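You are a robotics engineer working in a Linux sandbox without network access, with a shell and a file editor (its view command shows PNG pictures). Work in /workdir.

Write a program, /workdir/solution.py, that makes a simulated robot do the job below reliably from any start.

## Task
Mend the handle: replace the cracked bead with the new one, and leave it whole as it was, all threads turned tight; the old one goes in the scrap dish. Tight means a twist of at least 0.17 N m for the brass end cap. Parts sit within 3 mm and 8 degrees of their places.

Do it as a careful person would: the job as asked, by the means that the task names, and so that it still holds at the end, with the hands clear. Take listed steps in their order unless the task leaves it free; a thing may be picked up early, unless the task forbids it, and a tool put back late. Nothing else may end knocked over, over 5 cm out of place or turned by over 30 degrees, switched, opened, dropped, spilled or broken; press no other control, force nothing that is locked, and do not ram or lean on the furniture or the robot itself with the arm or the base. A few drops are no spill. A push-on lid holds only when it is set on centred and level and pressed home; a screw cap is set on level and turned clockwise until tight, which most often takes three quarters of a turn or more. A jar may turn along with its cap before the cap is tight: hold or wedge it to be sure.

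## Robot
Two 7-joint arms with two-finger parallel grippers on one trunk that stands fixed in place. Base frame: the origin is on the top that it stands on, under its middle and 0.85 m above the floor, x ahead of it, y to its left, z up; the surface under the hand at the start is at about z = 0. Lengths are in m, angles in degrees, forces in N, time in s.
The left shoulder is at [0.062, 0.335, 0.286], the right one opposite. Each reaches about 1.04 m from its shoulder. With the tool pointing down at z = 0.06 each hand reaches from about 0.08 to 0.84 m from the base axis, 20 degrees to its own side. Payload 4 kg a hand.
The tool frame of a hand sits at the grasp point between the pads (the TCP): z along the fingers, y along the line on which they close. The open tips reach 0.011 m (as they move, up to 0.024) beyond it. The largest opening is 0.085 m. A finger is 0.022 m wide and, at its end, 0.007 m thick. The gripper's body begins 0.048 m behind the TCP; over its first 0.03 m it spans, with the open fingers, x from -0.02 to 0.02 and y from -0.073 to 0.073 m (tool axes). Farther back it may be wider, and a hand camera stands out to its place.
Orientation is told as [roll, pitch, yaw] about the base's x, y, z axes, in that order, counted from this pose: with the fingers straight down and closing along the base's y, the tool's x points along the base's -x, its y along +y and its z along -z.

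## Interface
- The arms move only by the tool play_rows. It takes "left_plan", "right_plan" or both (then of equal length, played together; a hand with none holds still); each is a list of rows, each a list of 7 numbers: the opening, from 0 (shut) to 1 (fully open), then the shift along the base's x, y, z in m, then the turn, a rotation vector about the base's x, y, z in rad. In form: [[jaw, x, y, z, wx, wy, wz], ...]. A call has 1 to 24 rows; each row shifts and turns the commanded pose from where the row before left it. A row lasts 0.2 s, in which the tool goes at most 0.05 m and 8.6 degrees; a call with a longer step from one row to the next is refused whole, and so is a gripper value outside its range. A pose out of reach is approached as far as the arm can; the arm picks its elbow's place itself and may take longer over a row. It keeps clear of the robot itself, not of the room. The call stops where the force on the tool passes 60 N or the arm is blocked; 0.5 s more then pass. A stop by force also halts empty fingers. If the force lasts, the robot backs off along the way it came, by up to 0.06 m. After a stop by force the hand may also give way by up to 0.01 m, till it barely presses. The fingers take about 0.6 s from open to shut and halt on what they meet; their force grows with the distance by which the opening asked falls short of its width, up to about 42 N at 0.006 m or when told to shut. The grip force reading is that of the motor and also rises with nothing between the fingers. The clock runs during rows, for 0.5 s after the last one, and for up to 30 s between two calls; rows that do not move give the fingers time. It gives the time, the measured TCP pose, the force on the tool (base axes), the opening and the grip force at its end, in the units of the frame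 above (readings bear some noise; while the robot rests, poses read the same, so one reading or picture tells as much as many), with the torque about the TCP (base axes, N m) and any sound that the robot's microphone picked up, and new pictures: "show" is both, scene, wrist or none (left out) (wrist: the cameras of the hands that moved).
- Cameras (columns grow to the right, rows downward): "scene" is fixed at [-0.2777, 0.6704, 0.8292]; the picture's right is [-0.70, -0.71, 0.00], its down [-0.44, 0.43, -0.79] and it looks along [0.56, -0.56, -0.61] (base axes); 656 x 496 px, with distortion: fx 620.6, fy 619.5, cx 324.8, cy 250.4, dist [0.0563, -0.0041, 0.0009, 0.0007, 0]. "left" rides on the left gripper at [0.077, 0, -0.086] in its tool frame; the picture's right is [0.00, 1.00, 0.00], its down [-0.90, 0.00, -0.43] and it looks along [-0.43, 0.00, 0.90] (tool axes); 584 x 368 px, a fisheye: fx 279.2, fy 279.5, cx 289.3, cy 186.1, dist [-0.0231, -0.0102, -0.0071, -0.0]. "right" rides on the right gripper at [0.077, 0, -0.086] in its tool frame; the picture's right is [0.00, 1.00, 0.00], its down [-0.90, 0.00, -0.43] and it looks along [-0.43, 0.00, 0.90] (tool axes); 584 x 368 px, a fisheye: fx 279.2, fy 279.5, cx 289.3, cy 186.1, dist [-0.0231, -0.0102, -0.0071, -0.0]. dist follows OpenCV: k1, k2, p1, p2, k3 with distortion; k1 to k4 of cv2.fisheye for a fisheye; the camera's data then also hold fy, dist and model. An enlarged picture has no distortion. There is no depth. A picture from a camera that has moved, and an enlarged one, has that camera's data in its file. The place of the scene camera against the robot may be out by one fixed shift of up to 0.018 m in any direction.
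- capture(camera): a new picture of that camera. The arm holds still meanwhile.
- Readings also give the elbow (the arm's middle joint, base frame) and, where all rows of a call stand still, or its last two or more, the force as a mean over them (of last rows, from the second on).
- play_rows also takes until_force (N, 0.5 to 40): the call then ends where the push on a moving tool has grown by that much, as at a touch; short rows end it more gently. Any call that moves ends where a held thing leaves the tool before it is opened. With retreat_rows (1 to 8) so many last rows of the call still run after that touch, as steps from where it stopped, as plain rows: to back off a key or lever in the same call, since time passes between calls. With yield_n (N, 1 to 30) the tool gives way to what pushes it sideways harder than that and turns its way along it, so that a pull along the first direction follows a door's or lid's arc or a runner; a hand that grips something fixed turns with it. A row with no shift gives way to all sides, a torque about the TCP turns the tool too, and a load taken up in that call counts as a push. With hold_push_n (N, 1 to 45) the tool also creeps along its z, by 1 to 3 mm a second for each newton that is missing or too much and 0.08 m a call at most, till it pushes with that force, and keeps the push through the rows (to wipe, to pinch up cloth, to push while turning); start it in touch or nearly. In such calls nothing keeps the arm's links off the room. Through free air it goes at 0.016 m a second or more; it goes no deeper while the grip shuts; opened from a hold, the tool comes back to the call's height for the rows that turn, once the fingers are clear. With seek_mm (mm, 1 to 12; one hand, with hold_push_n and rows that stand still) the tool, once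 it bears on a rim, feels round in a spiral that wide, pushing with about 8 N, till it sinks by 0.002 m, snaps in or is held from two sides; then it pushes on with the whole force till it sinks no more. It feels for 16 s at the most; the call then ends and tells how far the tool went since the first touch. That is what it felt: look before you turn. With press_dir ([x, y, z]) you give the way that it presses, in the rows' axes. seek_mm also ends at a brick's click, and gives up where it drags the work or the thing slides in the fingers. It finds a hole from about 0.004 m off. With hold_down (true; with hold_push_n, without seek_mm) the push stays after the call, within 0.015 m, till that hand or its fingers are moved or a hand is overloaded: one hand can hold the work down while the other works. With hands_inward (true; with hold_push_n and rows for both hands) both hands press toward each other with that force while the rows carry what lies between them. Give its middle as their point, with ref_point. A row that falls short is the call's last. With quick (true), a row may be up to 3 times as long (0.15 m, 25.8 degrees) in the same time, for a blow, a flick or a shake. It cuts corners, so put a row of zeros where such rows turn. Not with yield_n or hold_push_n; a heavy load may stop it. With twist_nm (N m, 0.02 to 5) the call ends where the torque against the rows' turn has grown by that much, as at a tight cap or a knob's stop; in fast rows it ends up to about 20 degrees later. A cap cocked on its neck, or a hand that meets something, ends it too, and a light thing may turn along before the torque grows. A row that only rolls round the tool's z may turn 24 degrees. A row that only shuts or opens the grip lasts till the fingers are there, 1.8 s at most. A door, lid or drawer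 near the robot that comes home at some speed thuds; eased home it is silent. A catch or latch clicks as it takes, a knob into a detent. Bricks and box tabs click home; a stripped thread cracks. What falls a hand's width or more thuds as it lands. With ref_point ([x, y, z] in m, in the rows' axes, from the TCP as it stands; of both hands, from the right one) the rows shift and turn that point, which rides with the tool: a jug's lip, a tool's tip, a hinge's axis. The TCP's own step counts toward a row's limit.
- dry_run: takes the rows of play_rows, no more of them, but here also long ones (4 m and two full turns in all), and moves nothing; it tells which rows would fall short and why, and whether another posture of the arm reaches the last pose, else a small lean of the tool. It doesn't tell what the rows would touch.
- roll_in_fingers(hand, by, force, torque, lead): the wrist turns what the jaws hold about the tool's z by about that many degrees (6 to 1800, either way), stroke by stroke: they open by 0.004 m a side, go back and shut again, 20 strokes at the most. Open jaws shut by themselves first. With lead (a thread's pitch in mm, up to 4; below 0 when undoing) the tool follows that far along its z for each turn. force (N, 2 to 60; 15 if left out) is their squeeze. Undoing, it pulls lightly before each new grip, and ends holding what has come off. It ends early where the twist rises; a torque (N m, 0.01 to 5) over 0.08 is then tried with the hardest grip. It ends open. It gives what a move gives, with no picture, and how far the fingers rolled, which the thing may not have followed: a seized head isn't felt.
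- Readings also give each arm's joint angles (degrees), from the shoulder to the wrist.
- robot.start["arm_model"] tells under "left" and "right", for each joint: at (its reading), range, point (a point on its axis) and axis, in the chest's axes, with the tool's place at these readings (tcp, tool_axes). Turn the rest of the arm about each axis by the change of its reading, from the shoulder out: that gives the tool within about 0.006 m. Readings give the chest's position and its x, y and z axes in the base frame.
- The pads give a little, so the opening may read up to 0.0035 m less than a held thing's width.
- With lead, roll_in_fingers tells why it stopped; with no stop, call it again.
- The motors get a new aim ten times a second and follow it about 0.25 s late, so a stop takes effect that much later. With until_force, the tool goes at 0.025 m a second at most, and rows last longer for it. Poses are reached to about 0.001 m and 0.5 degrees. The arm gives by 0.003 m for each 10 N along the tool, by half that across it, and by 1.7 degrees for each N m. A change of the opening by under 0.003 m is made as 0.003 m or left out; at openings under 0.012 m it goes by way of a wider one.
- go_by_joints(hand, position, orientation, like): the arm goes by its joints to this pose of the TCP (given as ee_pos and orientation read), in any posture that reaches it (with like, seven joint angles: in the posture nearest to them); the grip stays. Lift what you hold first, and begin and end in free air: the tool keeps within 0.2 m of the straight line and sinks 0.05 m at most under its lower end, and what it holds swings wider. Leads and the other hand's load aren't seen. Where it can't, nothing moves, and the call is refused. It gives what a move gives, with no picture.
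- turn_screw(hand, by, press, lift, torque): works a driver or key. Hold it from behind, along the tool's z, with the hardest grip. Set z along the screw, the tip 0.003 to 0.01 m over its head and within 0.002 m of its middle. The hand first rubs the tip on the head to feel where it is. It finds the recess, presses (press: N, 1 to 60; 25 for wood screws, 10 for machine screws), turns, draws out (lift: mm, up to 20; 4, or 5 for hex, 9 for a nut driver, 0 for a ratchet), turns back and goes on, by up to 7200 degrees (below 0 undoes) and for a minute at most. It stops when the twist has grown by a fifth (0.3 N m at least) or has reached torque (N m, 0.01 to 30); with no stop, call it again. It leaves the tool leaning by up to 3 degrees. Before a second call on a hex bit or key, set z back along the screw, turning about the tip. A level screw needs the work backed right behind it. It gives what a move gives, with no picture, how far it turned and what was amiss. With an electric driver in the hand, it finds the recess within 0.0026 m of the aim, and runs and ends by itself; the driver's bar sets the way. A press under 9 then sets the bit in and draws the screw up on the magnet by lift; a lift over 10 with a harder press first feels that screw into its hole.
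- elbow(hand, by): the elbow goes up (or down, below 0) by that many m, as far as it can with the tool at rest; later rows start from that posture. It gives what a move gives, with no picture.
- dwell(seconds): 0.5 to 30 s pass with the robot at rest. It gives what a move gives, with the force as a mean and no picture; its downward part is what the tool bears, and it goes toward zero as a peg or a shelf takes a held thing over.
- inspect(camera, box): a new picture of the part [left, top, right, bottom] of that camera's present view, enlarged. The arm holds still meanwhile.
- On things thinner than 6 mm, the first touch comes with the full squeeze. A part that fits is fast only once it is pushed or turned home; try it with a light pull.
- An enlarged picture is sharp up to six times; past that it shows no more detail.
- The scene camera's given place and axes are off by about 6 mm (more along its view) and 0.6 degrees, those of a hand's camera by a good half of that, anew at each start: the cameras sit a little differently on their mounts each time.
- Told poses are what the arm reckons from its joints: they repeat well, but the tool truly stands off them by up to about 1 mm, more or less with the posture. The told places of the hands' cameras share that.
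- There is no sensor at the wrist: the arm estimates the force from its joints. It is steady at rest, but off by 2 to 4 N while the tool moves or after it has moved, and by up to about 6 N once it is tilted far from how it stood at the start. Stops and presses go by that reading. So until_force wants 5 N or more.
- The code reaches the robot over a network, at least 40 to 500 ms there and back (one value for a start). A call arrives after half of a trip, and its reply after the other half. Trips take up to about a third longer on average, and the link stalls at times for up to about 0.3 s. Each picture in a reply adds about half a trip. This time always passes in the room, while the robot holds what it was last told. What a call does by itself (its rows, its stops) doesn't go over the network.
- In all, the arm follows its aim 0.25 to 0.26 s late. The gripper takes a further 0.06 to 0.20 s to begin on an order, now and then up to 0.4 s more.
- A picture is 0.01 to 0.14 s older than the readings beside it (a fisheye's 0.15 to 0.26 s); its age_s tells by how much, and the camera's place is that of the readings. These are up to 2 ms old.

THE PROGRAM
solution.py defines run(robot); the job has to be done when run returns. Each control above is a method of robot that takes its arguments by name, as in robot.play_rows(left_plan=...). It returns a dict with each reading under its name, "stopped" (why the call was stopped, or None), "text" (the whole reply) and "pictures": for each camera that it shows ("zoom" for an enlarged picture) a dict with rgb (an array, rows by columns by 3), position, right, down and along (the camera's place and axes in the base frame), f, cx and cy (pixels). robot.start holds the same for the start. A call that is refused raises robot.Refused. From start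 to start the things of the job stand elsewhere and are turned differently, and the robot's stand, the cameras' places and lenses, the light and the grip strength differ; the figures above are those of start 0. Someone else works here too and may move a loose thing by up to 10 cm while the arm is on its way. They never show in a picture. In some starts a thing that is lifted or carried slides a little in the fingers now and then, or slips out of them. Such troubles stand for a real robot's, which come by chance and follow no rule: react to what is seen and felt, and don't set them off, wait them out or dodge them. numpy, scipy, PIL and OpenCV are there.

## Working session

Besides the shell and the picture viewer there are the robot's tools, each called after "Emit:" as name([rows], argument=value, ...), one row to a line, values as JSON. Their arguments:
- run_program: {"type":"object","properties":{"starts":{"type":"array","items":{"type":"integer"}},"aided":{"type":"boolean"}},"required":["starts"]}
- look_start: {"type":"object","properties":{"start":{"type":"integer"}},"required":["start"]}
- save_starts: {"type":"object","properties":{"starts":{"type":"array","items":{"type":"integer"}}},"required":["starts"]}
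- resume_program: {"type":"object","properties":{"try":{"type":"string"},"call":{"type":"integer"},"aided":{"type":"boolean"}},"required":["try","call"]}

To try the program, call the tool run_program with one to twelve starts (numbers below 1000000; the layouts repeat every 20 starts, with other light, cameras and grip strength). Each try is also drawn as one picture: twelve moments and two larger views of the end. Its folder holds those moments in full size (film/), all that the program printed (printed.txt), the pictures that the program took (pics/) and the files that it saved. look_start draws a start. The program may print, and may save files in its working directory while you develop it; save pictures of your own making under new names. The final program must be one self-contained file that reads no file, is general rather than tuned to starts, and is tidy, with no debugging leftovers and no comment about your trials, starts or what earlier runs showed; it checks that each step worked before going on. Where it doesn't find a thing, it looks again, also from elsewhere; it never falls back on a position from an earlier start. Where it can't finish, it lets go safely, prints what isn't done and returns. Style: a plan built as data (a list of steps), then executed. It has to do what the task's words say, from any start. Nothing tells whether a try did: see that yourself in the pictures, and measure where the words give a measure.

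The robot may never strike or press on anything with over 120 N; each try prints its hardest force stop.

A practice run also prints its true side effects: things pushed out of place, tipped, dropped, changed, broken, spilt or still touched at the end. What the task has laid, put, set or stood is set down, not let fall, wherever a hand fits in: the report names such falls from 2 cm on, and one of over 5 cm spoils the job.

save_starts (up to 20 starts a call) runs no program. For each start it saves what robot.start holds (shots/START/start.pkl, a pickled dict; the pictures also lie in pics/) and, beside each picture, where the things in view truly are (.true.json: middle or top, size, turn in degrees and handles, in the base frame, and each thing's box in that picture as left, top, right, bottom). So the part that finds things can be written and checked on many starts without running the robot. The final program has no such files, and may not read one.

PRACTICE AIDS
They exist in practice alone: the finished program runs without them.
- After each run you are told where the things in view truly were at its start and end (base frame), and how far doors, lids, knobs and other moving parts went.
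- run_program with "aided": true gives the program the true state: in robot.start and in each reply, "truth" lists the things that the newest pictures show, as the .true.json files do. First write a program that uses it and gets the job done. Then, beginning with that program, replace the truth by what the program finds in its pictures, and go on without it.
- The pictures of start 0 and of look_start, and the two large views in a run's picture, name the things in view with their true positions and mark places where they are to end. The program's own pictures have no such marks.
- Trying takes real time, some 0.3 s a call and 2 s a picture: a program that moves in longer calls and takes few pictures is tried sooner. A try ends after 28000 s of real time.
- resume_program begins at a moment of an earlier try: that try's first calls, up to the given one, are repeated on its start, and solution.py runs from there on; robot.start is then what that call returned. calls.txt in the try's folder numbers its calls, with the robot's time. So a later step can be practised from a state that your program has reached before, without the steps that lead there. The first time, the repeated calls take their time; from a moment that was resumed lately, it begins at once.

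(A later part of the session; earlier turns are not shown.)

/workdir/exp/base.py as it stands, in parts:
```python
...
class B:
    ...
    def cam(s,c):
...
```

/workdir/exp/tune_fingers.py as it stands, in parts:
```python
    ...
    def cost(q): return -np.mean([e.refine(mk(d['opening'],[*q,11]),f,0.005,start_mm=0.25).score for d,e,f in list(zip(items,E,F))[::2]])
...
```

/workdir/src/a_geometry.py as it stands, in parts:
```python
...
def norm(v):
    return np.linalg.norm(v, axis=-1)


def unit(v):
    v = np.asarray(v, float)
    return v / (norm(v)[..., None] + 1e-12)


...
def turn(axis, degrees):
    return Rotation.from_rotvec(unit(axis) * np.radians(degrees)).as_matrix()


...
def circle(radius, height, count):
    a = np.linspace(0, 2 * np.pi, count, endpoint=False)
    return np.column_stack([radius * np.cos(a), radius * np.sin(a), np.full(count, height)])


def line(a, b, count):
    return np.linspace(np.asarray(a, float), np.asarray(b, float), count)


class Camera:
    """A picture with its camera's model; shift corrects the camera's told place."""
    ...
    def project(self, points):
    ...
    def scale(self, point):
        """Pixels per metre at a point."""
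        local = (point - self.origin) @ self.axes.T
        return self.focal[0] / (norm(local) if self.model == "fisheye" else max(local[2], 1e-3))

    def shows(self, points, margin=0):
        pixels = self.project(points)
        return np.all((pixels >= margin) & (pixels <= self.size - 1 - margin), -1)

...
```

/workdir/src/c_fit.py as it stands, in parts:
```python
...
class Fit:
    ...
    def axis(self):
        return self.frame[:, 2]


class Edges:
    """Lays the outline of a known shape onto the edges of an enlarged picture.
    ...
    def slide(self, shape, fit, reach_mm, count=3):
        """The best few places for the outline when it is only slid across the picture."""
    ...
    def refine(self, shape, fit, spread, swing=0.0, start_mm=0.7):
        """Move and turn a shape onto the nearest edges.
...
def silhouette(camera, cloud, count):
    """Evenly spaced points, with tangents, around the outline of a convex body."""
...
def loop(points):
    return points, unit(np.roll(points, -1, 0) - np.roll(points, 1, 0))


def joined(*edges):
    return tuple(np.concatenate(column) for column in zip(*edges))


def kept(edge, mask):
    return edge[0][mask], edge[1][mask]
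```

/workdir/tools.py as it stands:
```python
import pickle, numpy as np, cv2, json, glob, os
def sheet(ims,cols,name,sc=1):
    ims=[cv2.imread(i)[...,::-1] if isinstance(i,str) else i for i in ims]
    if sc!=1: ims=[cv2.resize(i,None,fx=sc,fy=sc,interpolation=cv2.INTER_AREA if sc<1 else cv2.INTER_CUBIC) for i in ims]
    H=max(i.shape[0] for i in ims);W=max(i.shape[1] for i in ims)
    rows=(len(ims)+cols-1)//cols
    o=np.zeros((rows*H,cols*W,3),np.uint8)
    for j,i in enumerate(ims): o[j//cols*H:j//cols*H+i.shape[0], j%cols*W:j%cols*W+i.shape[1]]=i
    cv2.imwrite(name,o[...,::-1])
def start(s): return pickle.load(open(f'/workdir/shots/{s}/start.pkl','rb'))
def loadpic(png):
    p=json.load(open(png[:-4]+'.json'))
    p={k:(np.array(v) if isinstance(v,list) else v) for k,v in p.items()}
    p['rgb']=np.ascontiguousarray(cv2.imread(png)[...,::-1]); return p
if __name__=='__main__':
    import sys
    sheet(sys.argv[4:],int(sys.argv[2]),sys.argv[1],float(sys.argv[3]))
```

```bash
cd /workdir; cat > src/b_parts.py <<'EOF'
# ---------------------------------------------------------------- the parts

BEAD_HEIGHT, BEAD_RADIUS, BEAD_FACE, BEAD_BORE = 0.021, 0.0135, 0.0095, 0.0031
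BEAD_PROFILE = [(BEAD_FACE, 0.0105), (0.0123, 0.0068), (0.0132, 0.0034), (BEAD_RADIUS, 0.0)]
CAP_RADIUS, CAP_WALL = 0.0126, 0.0095
CAP_RING_RADIUS, CAP_RING_WIRE, CAP_RING_MIDDLE = 0.0078, 0.0019, 0.0193
ROD_RADIUS = 0.0025


EOF
cat > src/d_shapes.py <<'EOF'
BEAD_CLOUD = np.concatenate([circle(r, s * h, 48) for r, h in BEAD_PROFILE for s in (1, -1)])
TIP_CLOUD = np.concatenate([circle(r, -d, 32) for r, d in ((0.0015, 0), (ROD_RADIUS, 0.0018), (ROD_RADIUS, 0.02))])


def bead_shape(camera, centre, frame):
    """A bead about its middle: its outline, and the rim and bore of the face that shows."""
    facing = unit(camera.origin - centre) @ frame[:, 2]
    face = np.sign(facing) * BEAD_HEIGHT / 2
    edges = [silhouette(camera, centre + BEAD_CLOUD @ frame.T, 72)]
    if abs(facing) > 0.25:
        edges += [loop(centre + circle(r, face, n) @ frame.T) for r, n in ((BEAD_FACE, 48), (BEAD_BORE, 36))]
    return joined(*edges)


def tip_shape(camera, centre, frame):
    """The end of the rod, about the middle of its top."""
    outline = silhouette(camera, centre + TIP_CLOUD @ frame.T, 100)
    return joined(kept(outline, (centre - outline[0]) @ frame[:, 2] < 0.01),
                  loop(centre + circle(0.0015, 0, 16) @ frame.T))


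def cap_shape(camera, centre, frame):
    """The cap about the middle of its twelve-sided wall; its ring lies in the frame's xz plane."""
    eye = (camera.origin - centre) @ frame
    corners = circle(CAP_RADIUS, 0, 12)
    edges = []
    for a, b in zip(corners, np.roll(corners, 1, 0)):
        points, tangents = line(a, b, 9)[1:-1], np.tile(unit(b - a), (7, 1))
        wall_shows = (eye - a) @ (a + b) > 0
        for side in (1, -1):
            if wall_shows or side * eye[2] > 0:
                edges.append((points + side * CAP_WALL / 2 * UP, tangents))
    wire, along = (v[:, [0, 2, 1]] for v in loop(circle(CAP_RING_RADIUS, 0, 28)))
    wire = wire + CAP_RING_MIDDLE * UP
    across = unit(np.cross(along, eye - wire))
    body = joined(*edges)
    gaps = np.cross(unit(body[0] - eye)[:, None], wire - eye)
    edges = [kept(body, norm(gaps).min(1) > 1.2 * CAP_RING_WIRE)]
    edges += [kept((wire + s * CAP_RING_WIRE * across, along), wire[:, 2] > CAP_RING_MIDDLE - 0.005) for s in (1, -1)]
    points, tangents = joined(*edges)
    return centre + points @ frame.T, tangents @ frame.T


def finger_shape(opening):
    """The edges of both half-open fingertips that the hand's camera sees, about the TCP."""
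    x, back, corner, tip, rubber, thick = 0.0109, -0.0156, 0.0185, 0.0219, 0.0015, 0.0066
    strokes = [((x, rubber, back + 0.001), (x, rubber, corner - 0.002), 20),
               ((x, thick, back + 0.001), (x, thick, corner - 0.002), 20),
               ((-x, 0, back + 0.002), (-x, 0, corner - 0.003), 20),
               ((x, 0.002, back), (x, 0.006, back), 10), ((x, 0.001, corner), (x, 0.006, corner), 10),
               ((-x, 0.0003, back), (-x, 0.002, back), 4),
               ((0.007, 0, tip), (-0.005, 0, tip), 10), ((0.009, 0, back), (-0.009, 0, back), 10)]
    one = joined(*((line(a, b, n) + [0, opening / 2, 0], np.tile(unit(np.subtract(b, a)), (n, 1))) for a, b, n in strokes))
    points, tangents = joined(one, tuple(v * [1, -1, 1] for v in one))
    return lambda camera, centre, frame: (centre + points @ frame.T, tangents @ frame.T)


def best(fits):
    return max(fits, key=lambda fit: fit.score)


def fit_fingers(camera, position, rotation, opening):
    edges, shape = Edges(camera, position), finger_shape(opening)
    starts = [Fit(position + depth * camera.axes[2], rotation) for depth in np.arange(-0.012, 0.013, 0.003)]
    return best(edges.refine(shape, near, 0.005) for start in starts for near in edges.slide(shape, start, 12, 1))


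EOF
cat > dev.py <<'EOF'
from tools import *
for f in sorted(glob.glob('/workdir/src/*.py')): exec(open(f).read())
np.set_printoptions(precision=2,suppress=True,linewidth=170)
def overlay(cam,shape,f,half=None,k=2,gamma=.7):
    im=cv2.resize(np.uint8(255*(cam.rgb/255.)**gamma),None,fx=k,fy=k,interpolation=cv2.INTER_CUBIC)
    for u in cam.project(shape(cam,f.centre,f.frame)[0]): cv2.circle(im,tuple(np.int32((u*k+.5*(k-1))*16)),20,(255,0,0),-1,cv2.LINE_AA,4)
    if half:
        c=cam.project(f.centre)*k; r=half*cam.scale(f.centre)*k
        im=cv2.resize(cv2.getRectSubPix(im,(int(2*r),int(2*r)),tuple(map(float,c))),(600,600),interpolation=cv2.INTER_AREA)
    return im
def dataset():
    D={s:pickle.load(open(f'runs/010_start{s}/data.pkl','rb')) for s in (4,5,6,11,18,19)}
    for s in D:
        d=D[s]['fingers']; f=fit_fingers(Camera(d['pic']),d['pos'],d['R'],d['opening']); off=d['R'].T@(d['pos']-f.centre)
        for d in D[s].values(): d['cam']=Camera(d['pic'],d['R']@off); d['off']=off; d['fs']=f.score
    return D
EOF
cat > exp/tune2.py <<'EOF'
exec(open('dev.py').read())
D=dataset(); print([(D[s]['fingers']['off']*1e3,round(D[s]['fingers']['fs'],2)) for s in D])
B=[(D[s][n],np.array(D[s][n]['truth']['new bead']['centre'])) for s in(4,5,6,11) for n in('new_pre','newfar')]+[(D[s]['new_held'],D[s]['new_held']['pos']+D[s]['new_held']['R']@[-.005,0,.014]) for s in (4,5,6,11)]
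EB=[Edges(d['cam'],c) for d,c in B]
FB=[best(e.refine(bead_shape,g,0.003,5) for g in e.slide(bead_shape,Fit(c,np.eye(3)),4)) for e,(d,c) in zip(EB,B)]
def setb(p):
    global BEAD_FACE,BEAD_BORE,BEAD_CLOUD
    p=np.array(p)*1e-3; BEAD_FACE,BEAD_BORE=p[:2]
    BEAD_CLOUD=np.concatenate([circle(r,s*h,48) for r,h in[(p[0],.0105),(p[2],p[3]),(p[4],.0034),(.0135,0)] for s in(1,-1)])
def descend(q,cost,steps):
    for st in steps:
        for k in range(len(q)): q=min([q+np.eye(len(q))[k]*st*j for j in(0,-2,-1,1,2)],key=cost)
    print(q,cost(q)); return q
def cb(q): setb(q); return -np.mean([e.refine(bead_shape,f,0.003,5,0.25).score for e,f in zip(EB,FB)])
q=descend(np.array([9.5,3.1,12.3,6.8,13.2]),cb,(.15,.05)); setb(q)
FB=[e.refine(bead_shape,f,0.003,5) for e,f in zip(EB,FB)]
for f,(d,c) in zip(FB,B): print((f.centre-c)*1e3,d['R'].T@(f.centre-d['pos'])*1e3,np.degrees(f.axis[:2]),round(f.score,2))
C=[(D[s][n],np.array(D[s][n]['truth']['purple bead']['centre'])*[1,1,0]+[0,0,.2225],turn(UP,0 if s==18 else 90)) for s in D for n in('cap_high','cap_low','cap_held')]
EC=[Edges(d['cam'],c) for d,c,F in C]
FC=[best(e.refine(cap_shape,g,0.003,[1,1,5]) for g in e.slide(cap_shape,Fit(c,F),3)) for e,(d,c,F) in zip(EC,C)]
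def cc(q):
    global CAP_RADIUS,CAP_WALL,CAP_RING_RADIUS,CAP_RING_WIRE,CAP_RING_MIDDLE
    CAP_RADIUS,CAP_WALL,CAP_RING_RADIUS,CAP_RING_WIRE,CAP_RING_MIDDLE=np.array(q)*1e-3
    return -np.mean([e.refine(cap_shape,f,0.003,[1,1,5],0.4).score for e,f in list(zip(EC,FC))[::2]])
q=descend(np.array([12.6,9.5,7.8,1.9,19.3]),cc,(.4,.3,.1)); cc(q)
FC=[e.refine(cap_shape,f,0.003,[1,1,5]) for e,f in zip(EC,FC)]
print(np.array([[*(f.centre-c)*1e3,f.score] for f,(d,c,F) in zip(FC,C)]).reshape(6,12))
sheet([overlay(B[i][0]['cam'],bead_shape,FB[i],.017) for i in(0,9,11)]+[overlay(C[i][0]['cam'],cap_shape,FC[i],.024) for i in(3,8,14)],3,'view/a.png',.85)
EOF
time python3 - < exp/tune2.py
```

```text
[(array([-0.13, -0.69, -0.02]), 0.94), (array([-4.42,  4.13, -2.68]), 0.94), (array([-3.34, -2.13,  1.12]), 0.93), (array([-2.23, -1.77, -0.26]), 0.94), (array([0.68, 0.93, 1.09]), 0.91), (array([-1.77,  2.27,  1.43]), 0.87)]
[ 9.4   3.1  12.35  6.8  13.25] -0.875096421648558
[ 1.21 -0.14  0.47] [-38.73  -0.56  31.56] [-0.29  0.06] 0.91
[ 2.85 -0.76  1.02] [-27.89 114.7  370.75] [-0.47 -0.09] 0.86
[0.64 0.62 0.48] [-39.69   1.11  32.1 ] [-0.03  0.02] 0.9
[-0.35 -0.83  2.97] [-162.22  146.31  296.55] [0.26 0.1 ] 0.9
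[1.14 0.44 1.33] [-38.91   0.37  30.74] [ 0.01 -0.01] 0.91
[0.17 0.13 2.19] [-24.95 103.7  371.4 ] [0.12 0.81] 0.89
[1.55 0.67 0.72] [-39.3    0.44  31.31] [-0.4  -0.41] 0.93
[0.18 3.7  1.88] [-189.84  194.35  294.04] [ 0.46 -0.56] 0.92
[ 1.63  0.54 -0.57] [-6.35  0.26 12.82] [-0.08  0.65] 0.84
[ 1.46  0.76 -0.77] [-6.45  0.51 13.03] [0.12 0.21] 0.86
[1.68 0.73 0.32] [-5.61  0.42 12.29] [0.92 0.24] 0.84
[ 1.5   0.7  -0.57] [-6.28  0.43 12.9 ] [-0.06  0.17] 0.87
[12.8  9.9  8.1  2.2 18.8] -0.889083393997117
[[ 2.14 -0.05 -2.3   0.91  2.27 -0.15 -1.41  0.92  2.3  -0.16 -1.47  0.84]
 [ 1.33  0.38 -1.45  0.88  1.72  0.27 -0.91  0.91  1.78  0.27 -0.96  0.83]
 [ 0.7   0.22 -1.66  0.9   1.29  0.07 -0.89  0.91  1.33  0.12 -1.    0.85]
 [ 2.11  0.94 -1.39  0.91  1.83  0.58 -0.97  0.92  1.81  0.66 -0.9   0.86]
 [ 1.42 -0.65 -1.81  0.92  1.47 -0.38 -0.86  0.91  1.3  -0.48 -0.92  0.83]
 [ 1.92 -0.12 -2.36  0.89  1.88 -0.26 -1.28  0.93  1.97 -0.07 -1.32  0.84]]
real	0m17.753s
user	0m17.657s
sys	0m0.552s
```

```bash
cd /workdir && ls
```

```text
dev.py
exp
pics
runs
shots
solution.py
src
start0
tools.py
view
```

```bash
cd /workdir && cat src/a_geometry.py src/b_parts.py src/c_fit.py src/d_shapes.py
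```

```text
"""Mend a bead handle: swap its cracked bead for the new one and screw the end cap back on tight.

The job is a list of steps (see make_plan) that Job carries out one by one. Every part is
located by fitting its known outline to enlarged pictures of the hand's camera, and every step
checks its own outcome before the next one begins. Lengths are in metres, angles in degrees.
"""
from dataclasses import dataclass

import cv2
import numpy as np
from scipy.spatial.transform import Rotation

UP = np.array([0.0, 0.0, 1.0])
FLAT = np.array([1.0, 1.0, 0.0])


class Trouble(Exception):
    """A try at a step did not work out."""


# ---------------------------------------------------------------- geometry

def norm(v):
    return np.linalg.norm(v, axis=-1)


def unit(v):
    v = np.asarray(v, float)
    return v / (norm(v)[..., None] + 1e-12)


def angle(a, b):
    return np.degrees(np.arccos(np.clip(np.sum(unit(a) * unit(b), -1), -1, 1)))


def turn(axis, degrees):
    return Rotation.from_rotvec(unit(axis) * np.radians(degrees)).as_matrix()


def turn_onto(a, b):
    """The smallest rotation that takes direction a to direction b."""
    return turn(np.cross(a, b), angle(a, b))


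def turn_between(rot_a, rot_b):
    """The rotation vector (rad, base axes) from one orientation to another."""
    return Rotation.from_matrix(rot_b @ rot_a.T).as_rotvec()


def frame_along(axis):
    """Some frame whose z is the given axis."""
    z = unit(axis)
    x = unit(np.cross(np.eye(3)[np.argmin(np.abs(z))], z))
    return np.column_stack([x, np.cross(z, x), z])


def tool_frame(heading, lean):
    """Fingers leaning from straight down toward a heading; with lean > 0 the camera is on top."""
    return turn(UP, heading) @ turn([0, -1, 0], lean) @ np.diag([1.0, -1.0, -1.0])


FINGERS_DOWN = tool_frame(180, 0)


def circle(radius, height, count):
    a = np.linspace(0, 2 * np.pi, count, endpoint=False)
    return np.column_stack([radius * np.cos(a), radius * np.sin(a), np.full(count, height)])


def line(a, b, count):
    return np.linspace(np.asarray(a, float), np.asarray(b, float), count)


class Camera:
    """A picture with its camera's model; shift corrects the camera's told place."""

    def __init__(self, picture, shift=0.0):
        self.picture = picture
        self.rgb = picture["rgb"]
        self.size = np.array(self.rgb.shape[1::-1])
        self.origin = np.asarray(picture["position"], float) + shift
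        self.axes = np.array([picture[k] for k in ("right", "down", "along")], float)
        self.focal = np.array([picture["f"], picture.get("fy", picture["f"])])
        self.middle = np.array([picture["cx"], picture["cy"]])
        self.model = picture.get("model")
        self.dist = np.asarray(picture.get("dist", np.zeros(5)), float)

    def project(self, points):
        local = (np.asarray(points) - self.origin) @ self.axes.T
        k = self.dist
        if self.model == "fisheye":
            off_axis = norm(local[..., :2]) + 1e-12
            t = np.arctan2(off_axis, local[..., 2])
            bent = np.where(t < 1.3, t * np.polyval([*k[3::-1], 1], t * t), 10)
            flat = local[..., :2] * (bent / off_axis)[..., None]
        else:
            flat = local[..., :2] / np.maximum(local[..., 2:], 1e-3)
            if self.model:
                r2 = np.minimum(np.sum(flat ** 2, -1), 2)
                flat = flat * np.polyval([k[4], k[1], k[0], 1], r2)[..., None]
        return self.middle + self.focal * flat

    def ray(self, pixel):
        flat = ((np.asarray(pixel, float) - self.middle) / self.focal).reshape(1, 1, 2)
        if self.model == "fisheye":
            flat = cv2.fisheye.undistortPoints(flat, np.eye(3), self.dist[:4])
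        elif self.model:
            flat = cv2.undistortPoints(flat, np.eye(3), self.dist)
        return unit(np.append(flat.ravel(), 1) @ self.axes)

    def on_level(self, pixel, z):
        """Where a pixel's ray meets the level z; far away if it never does."""
        ray = self.ray(pixel)
        return self.origin + ray * (z - self.origin[2]) / min(ray[2], -1e-3)

    def scale(self, point):
        """Pixels per metre at a point."""
        local = (point - self.origin) @ self.axes.T
        return self.focal[0] / (norm(local) if self.model == "fisheye" else max(local[2], 1e-3))

    def shows(self, points, margin=0):
        pixels = self.project(points)
        return np.all((pixels >= margin) & (pixels <= self.size - 1 - margin), -1)

    def sample(self, image, points):
        """An image of this picture's size, read where the points appear; zero outside it."""
        return sample(image, self.project(points))


def sample(image, pixels):
    grid = pixels.reshape(-1, pixels.shape[-2], 2).astype(np.float32)
    values = cv2.remap(image, grid, None, cv2.INTER_LINEAR)
    return values.reshape(pixels.shape[:-1] + image.shape[2:])


# ---------------------------------------------------------------- the parts

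BEAD_HEIGHT, BEAD_RADIUS, BEAD_FACE, BEAD_BORE = 0.021, 0.0135, 0.0095, 0.0031
BEAD_PROFILE = [(BEAD_FACE, 0.0105), (0.0123, 0.0068), (0.0132, 0.0034), (BEAD_RADIUS, 0.0)]
CAP_RADIUS, CAP_WALL = 0.0126, 0.0095
CAP_RING_RADIUS, CAP_RING_WIRE, CAP_RING_MIDDLE = 0.0078, 0.0019, 0.0193
ROD_RADIUS = 0.0025


# ---------------------------------------------------------------- fitting outlines to pictures

@dataclass
class Fit:
    centre: np.ndarray
    frame: np.ndarray
    score: float = 0.0

    @property
    def axis(self):
        return self.frame[:, 2]


class Edges:
    """Lays the outline of a known shape onto the edges of an enlarged picture.

    A shape is a function (camera, centre, frame) -> (points on its visible edges, their tangents).
    """

    def __init__(self, camera, near):
        self.camera = camera
        self.mm = camera.scale(near) / 1000
        smooth = cv2.GaussianBlur(np.sqrt(camera.rgb.astype(np.float32) + 4), (0, 0), 1.4)
        self.dx, self.dy = (cv2.Sobel(smooth, cv2.CV_32F, i, 1 - i, scale=1 / 8) for i in (1, 0))
        self.grain = 2.5 * np.median(norm(self.dx)) + 0.02

    def outline(self, shape, fit):
        points, tangents = shape(self.camera, fit.centre, fit.frame)
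        pixels = self.camera.project(points)
        along = unit(self.camera.project(points + 1e-5 * tangents) - pixels)
        return points, pixels, along[:, ::-1] * [1, -1]

    def slope(self, pixels, normals):
        """How steeply the colour changes across, rather than along, an outline."""
        dx, dy = sample(self.dx, pixels), sample(self.dy, pixels)
        nx, ny = normals[:, :1], normals[:, 1:]
        return np.maximum(norm(dx * nx + dy * ny) - 0.7 * norm(dx * ny - dy * nx), 0)

    def support(self, slope):
        return slope ** 2 / (slope ** 2 + self.grain ** 2)

    def profiles(self, pixels, normals, offsets):
        return self.slope(pixels + offsets[:, None, None] * normals, normals)

    def rough_score(self, shape, fit, slack_mm):
        _, pixels, normals = self.outline(shape, fit)
        offsets = np.linspace(-1, 1, 7)
        support = self.support(self.profiles(pixels, normals, offsets * slack_mm * self.mm))
        return np.mean(np.max(support * (1 - 0.3 * offsets[:, None] ** 2), 0))

    def slide(self, shape, fit, reach_mm, count=3):
        """The best few places for the outline when it is only slid across the picture."""
        _, pixels, normals = self.outline(shape, fit)
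        steps = np.arange(-reach_mm * self.mm, reach_mm * self.mm + 1, 3.0)
        shifts = np.stack(np.meshgrid(steps, steps), -1).reshape(-1, 2)
        scores = self.support(self.slope(pixels + shifts[:, None], normals)).mean(1)
        found = []
        for _ in range(count):
            shift = shifts[np.argmax(scores)]
            scores[norm(shifts - shift) < self.mm] = -1
            found.append(Fit(fit.centre + shift @ self.camera.axes[:2] / self.mm / 1000, fit.frame))
        return found

    def refine(self, shape, fit, spread, swing=0.0, start_mm=0.7):
        """Move and turn a shape onto the nearest edges.

        spread (m, per base axis) and swing (degrees, about the shape's own axes) say how far
        from its given pose the shape is expected to be.
        """
        doubt = np.concatenate([np.ones(3) * spread, np.ones(3) * np.radians(swing)]) + 1e-9
        change = np.zeros(6)
        now = fit
        for width in np.geomspace(max(start_mm * self.mm, 1.5), 1.5, 9):
            points, pixels, normals = self.outline(shape, now)
            offset, weight = self.nearest_edges(pixels, normals, width)
            motions = [*np.eye(3), *(np.cross(a, points - now.centre) for a in now.frame.T)]
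            jacobian = np.column_stack([
                np.sum((self.camera.project(points + 1e-5 * m) - pixels) * normals, 1) / 1e-5
                for m in motions]) * doubt
            weighted = jacobian.T * weight / (2.0 * width) ** 2
            change += doubt * np.linalg.solve(weighted @ jacobian + np.eye(6),
                                              weighted @ offset - change / doubt)
            now = Fit(fit.centre + change[:3], fit.frame @ Rotation.from_rotvec(change[3:]).as_matrix())
        _, pixels, normals = self.outline(shape, now)
        now.score = float(self.nearest_edges(pixels, normals, 1.8)[1].mean())
        return now

    def nearest_edges(self, pixels, normals, width):
        """For each outline point: the offset to its likeliest edge, and that edge's weight."""
        reach = int(2.5 * width) + 2
        offsets = np.arange(-reach, reach + 1.0)
        slope = self.profiles(pixels, normals, offsets)
        before, here, after = slope[:-2], slope[1:-1], slope[2:]
        peak = (here >= before) & (here > after)
        place = offsets[1:-1, None] + peak * 0.5 * (before - after) / np.minimum(before - 2 * here + after, -1e-9)
        weight = peak * self.support(here) * np.exp(-0.5 * (place / width) ** 2)
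        best = np.argmax(weight * np.sqrt(here), 0), np.arange(len(pixels))
        return place[best], weight[best]


def silhouette(camera, cloud, count):
    """Evenly spaced points, with tangents, around the outline of a convex body."""
    pixels = camera.project(cloud).astype(np.float32)
    hull = cv2.convexHull(pixels, returnPoints=False).ravel()
    hull = np.append(hull, hull[0])
    run = np.append(0, np.cumsum(norm(np.diff(pixels[hull], axis=0))))
    at = np.linspace(0, run[-1], count, endpoint=False)
    points = np.column_stack([np.interp(at, run, cloud[hull, k]) for k in range(3)])
    return loop(points)


def loop(points):
    return points, unit(np.roll(points, -1, 0) - np.roll(points, 1, 0))


def joined(*edges):
    return tuple(np.concatenate(column) for column in zip(*edges))


def kept(edge, mask):
    return edge[0][mask], edge[1][mask]


BEAD_CLOUD = np.concatenate([circle(r, s * h, 48) for r, h in BEAD_PROFILE for s in (1, -1)])
TIP_CLOUD = np.concatenate([circle(r, -d, 32) for r, d in ((0.0015, 0), (ROD_RADIUS, 0.0018), (ROD_RADIUS, 0.02))])


def bead_shape(camera, centre, frame):
    """A bead about its middle: its outline, and the rim and bore of the face that shows."""
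    facing = unit(camera.origin - centre) @ frame[:, 2]
    face = np.sign(facing) * BEAD_HEIGHT / 2
    edges = [silhouette(camera, centre + BEAD_CLOUD @ frame.T, 72)]
    if abs(facing) > 0.25:
        edges += [loop(centre + circle(r, face, n) @ frame.T) for r, n in ((BEAD_FACE, 48), (BEAD_BORE, 36))]
    return joined(*edges)


def tip_shape(camera, centre, frame):
    """The end of the rod, about the middle of its top."""
    outline = silhouette(camera, centre + TIP_CLOUD @ frame.T, 100)
    return joined(kept(outline, (centre - outline[0]) @ frame[:, 2] < 0.01),
                  loop(centre + circle(0.0015, 0, 16) @ frame.T))


def cap_shape(camera, centre, frame):
    """The cap about the middle of its twelve-sided wall; its ring lies in the frame's xz plane."""
    eye = (camera.origin - centre) @ frame
    corners = circle(CAP_RADIUS, 0, 12)
    edges = []
    for a, b in zip(corners, np.roll(corners, 1, 0)):
        points, tangents = line(a, b, 9)[1:-1], np.tile(unit(b - a), (7, 1))
        wall_shows = (eye - a) @ (a + b) > 0
        for side in (1, -1):
            if wall_shows or side * eye[2] > 0:
                edges.append((points + side * CAP_WALL / 2 * UP, tangents))
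    wire, along = (v[:, [0, 2, 1]] for v in loop(circle(CAP_RING_RADIUS, 0, 28)))
    wire = wire + CAP_RING_MIDDLE * UP
    across = unit(np.cross(along, eye - wire))
    body = joined(*edges)
    gaps = np.cross(unit(body[0] - eye)[:, None], wire - eye)
    edges = [kept(body, norm(gaps).min(1) > 1.2 * CAP_RING_WIRE)]
    edges += [kept((wire + s * CAP_RING_WIRE * across, along), wire[:, 2] > CAP_RING_MIDDLE - 0.005) for s in (1, -1)]
    points, tangents = joined(*edges)
    return centre + points @ frame.T, tangents @ frame.T


def finger_shape(opening):
    """The edges of both half-open fingertips that the hand's camera sees, about the TCP."""
    x, back, corner, tip, rubber, thick = 0.0109, -0.0156, 0.0185, 0.0219, 0.0015, 0.0066
    strokes = [((x, rubber, back + 0.001), (x, rubber, corner - 0.002), 20),
               ((x, thick, back + 0.001), (x, thick, corner - 0.002), 20),
               ((-x, 0, back + 0.002), (-x, 0, corner - 0.003), 20),
               ((x, 0.002, back), (x, 0.006, back), 10), ((x, 0.001, corner), (x, 0.006, corner), 10),
               ((-x, 0.0003, back), (-x, 0.002, back), 4),
               ((0.007, 0, tip), (-0.005, 0, tip), 10), ((0.009, 0, back), (-0.009, 0, back), 10)]
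    one = joined(*((line(a, b, n) + [0, opening / 2, 0], np.tile(unit(np.subtract(b, a)), (n, 1))) for a, b, n in strokes))
    points, tangents = joined(one, tuple(v * [1, -1, 1] for v in one))
    return lambda camera, centre, frame: (centre + points @ frame.T, tangents @ frame.T)


def best(fits):
    return max(fits, key=lambda fit: fit.score)


def fit_fingers(camera, position, rotation, opening):
    edges, shape = Edges(camera, position), finger_shape(opening)
    starts = [Fit(position + depth * camera.axes[2], rotation) for depth in np.arange(-0.012, 0.013, 0.003)]
    return best(edges.refine(shape, near, 0.005) for start in starts for near in edges.slide(shape, start, 12, 1))
```

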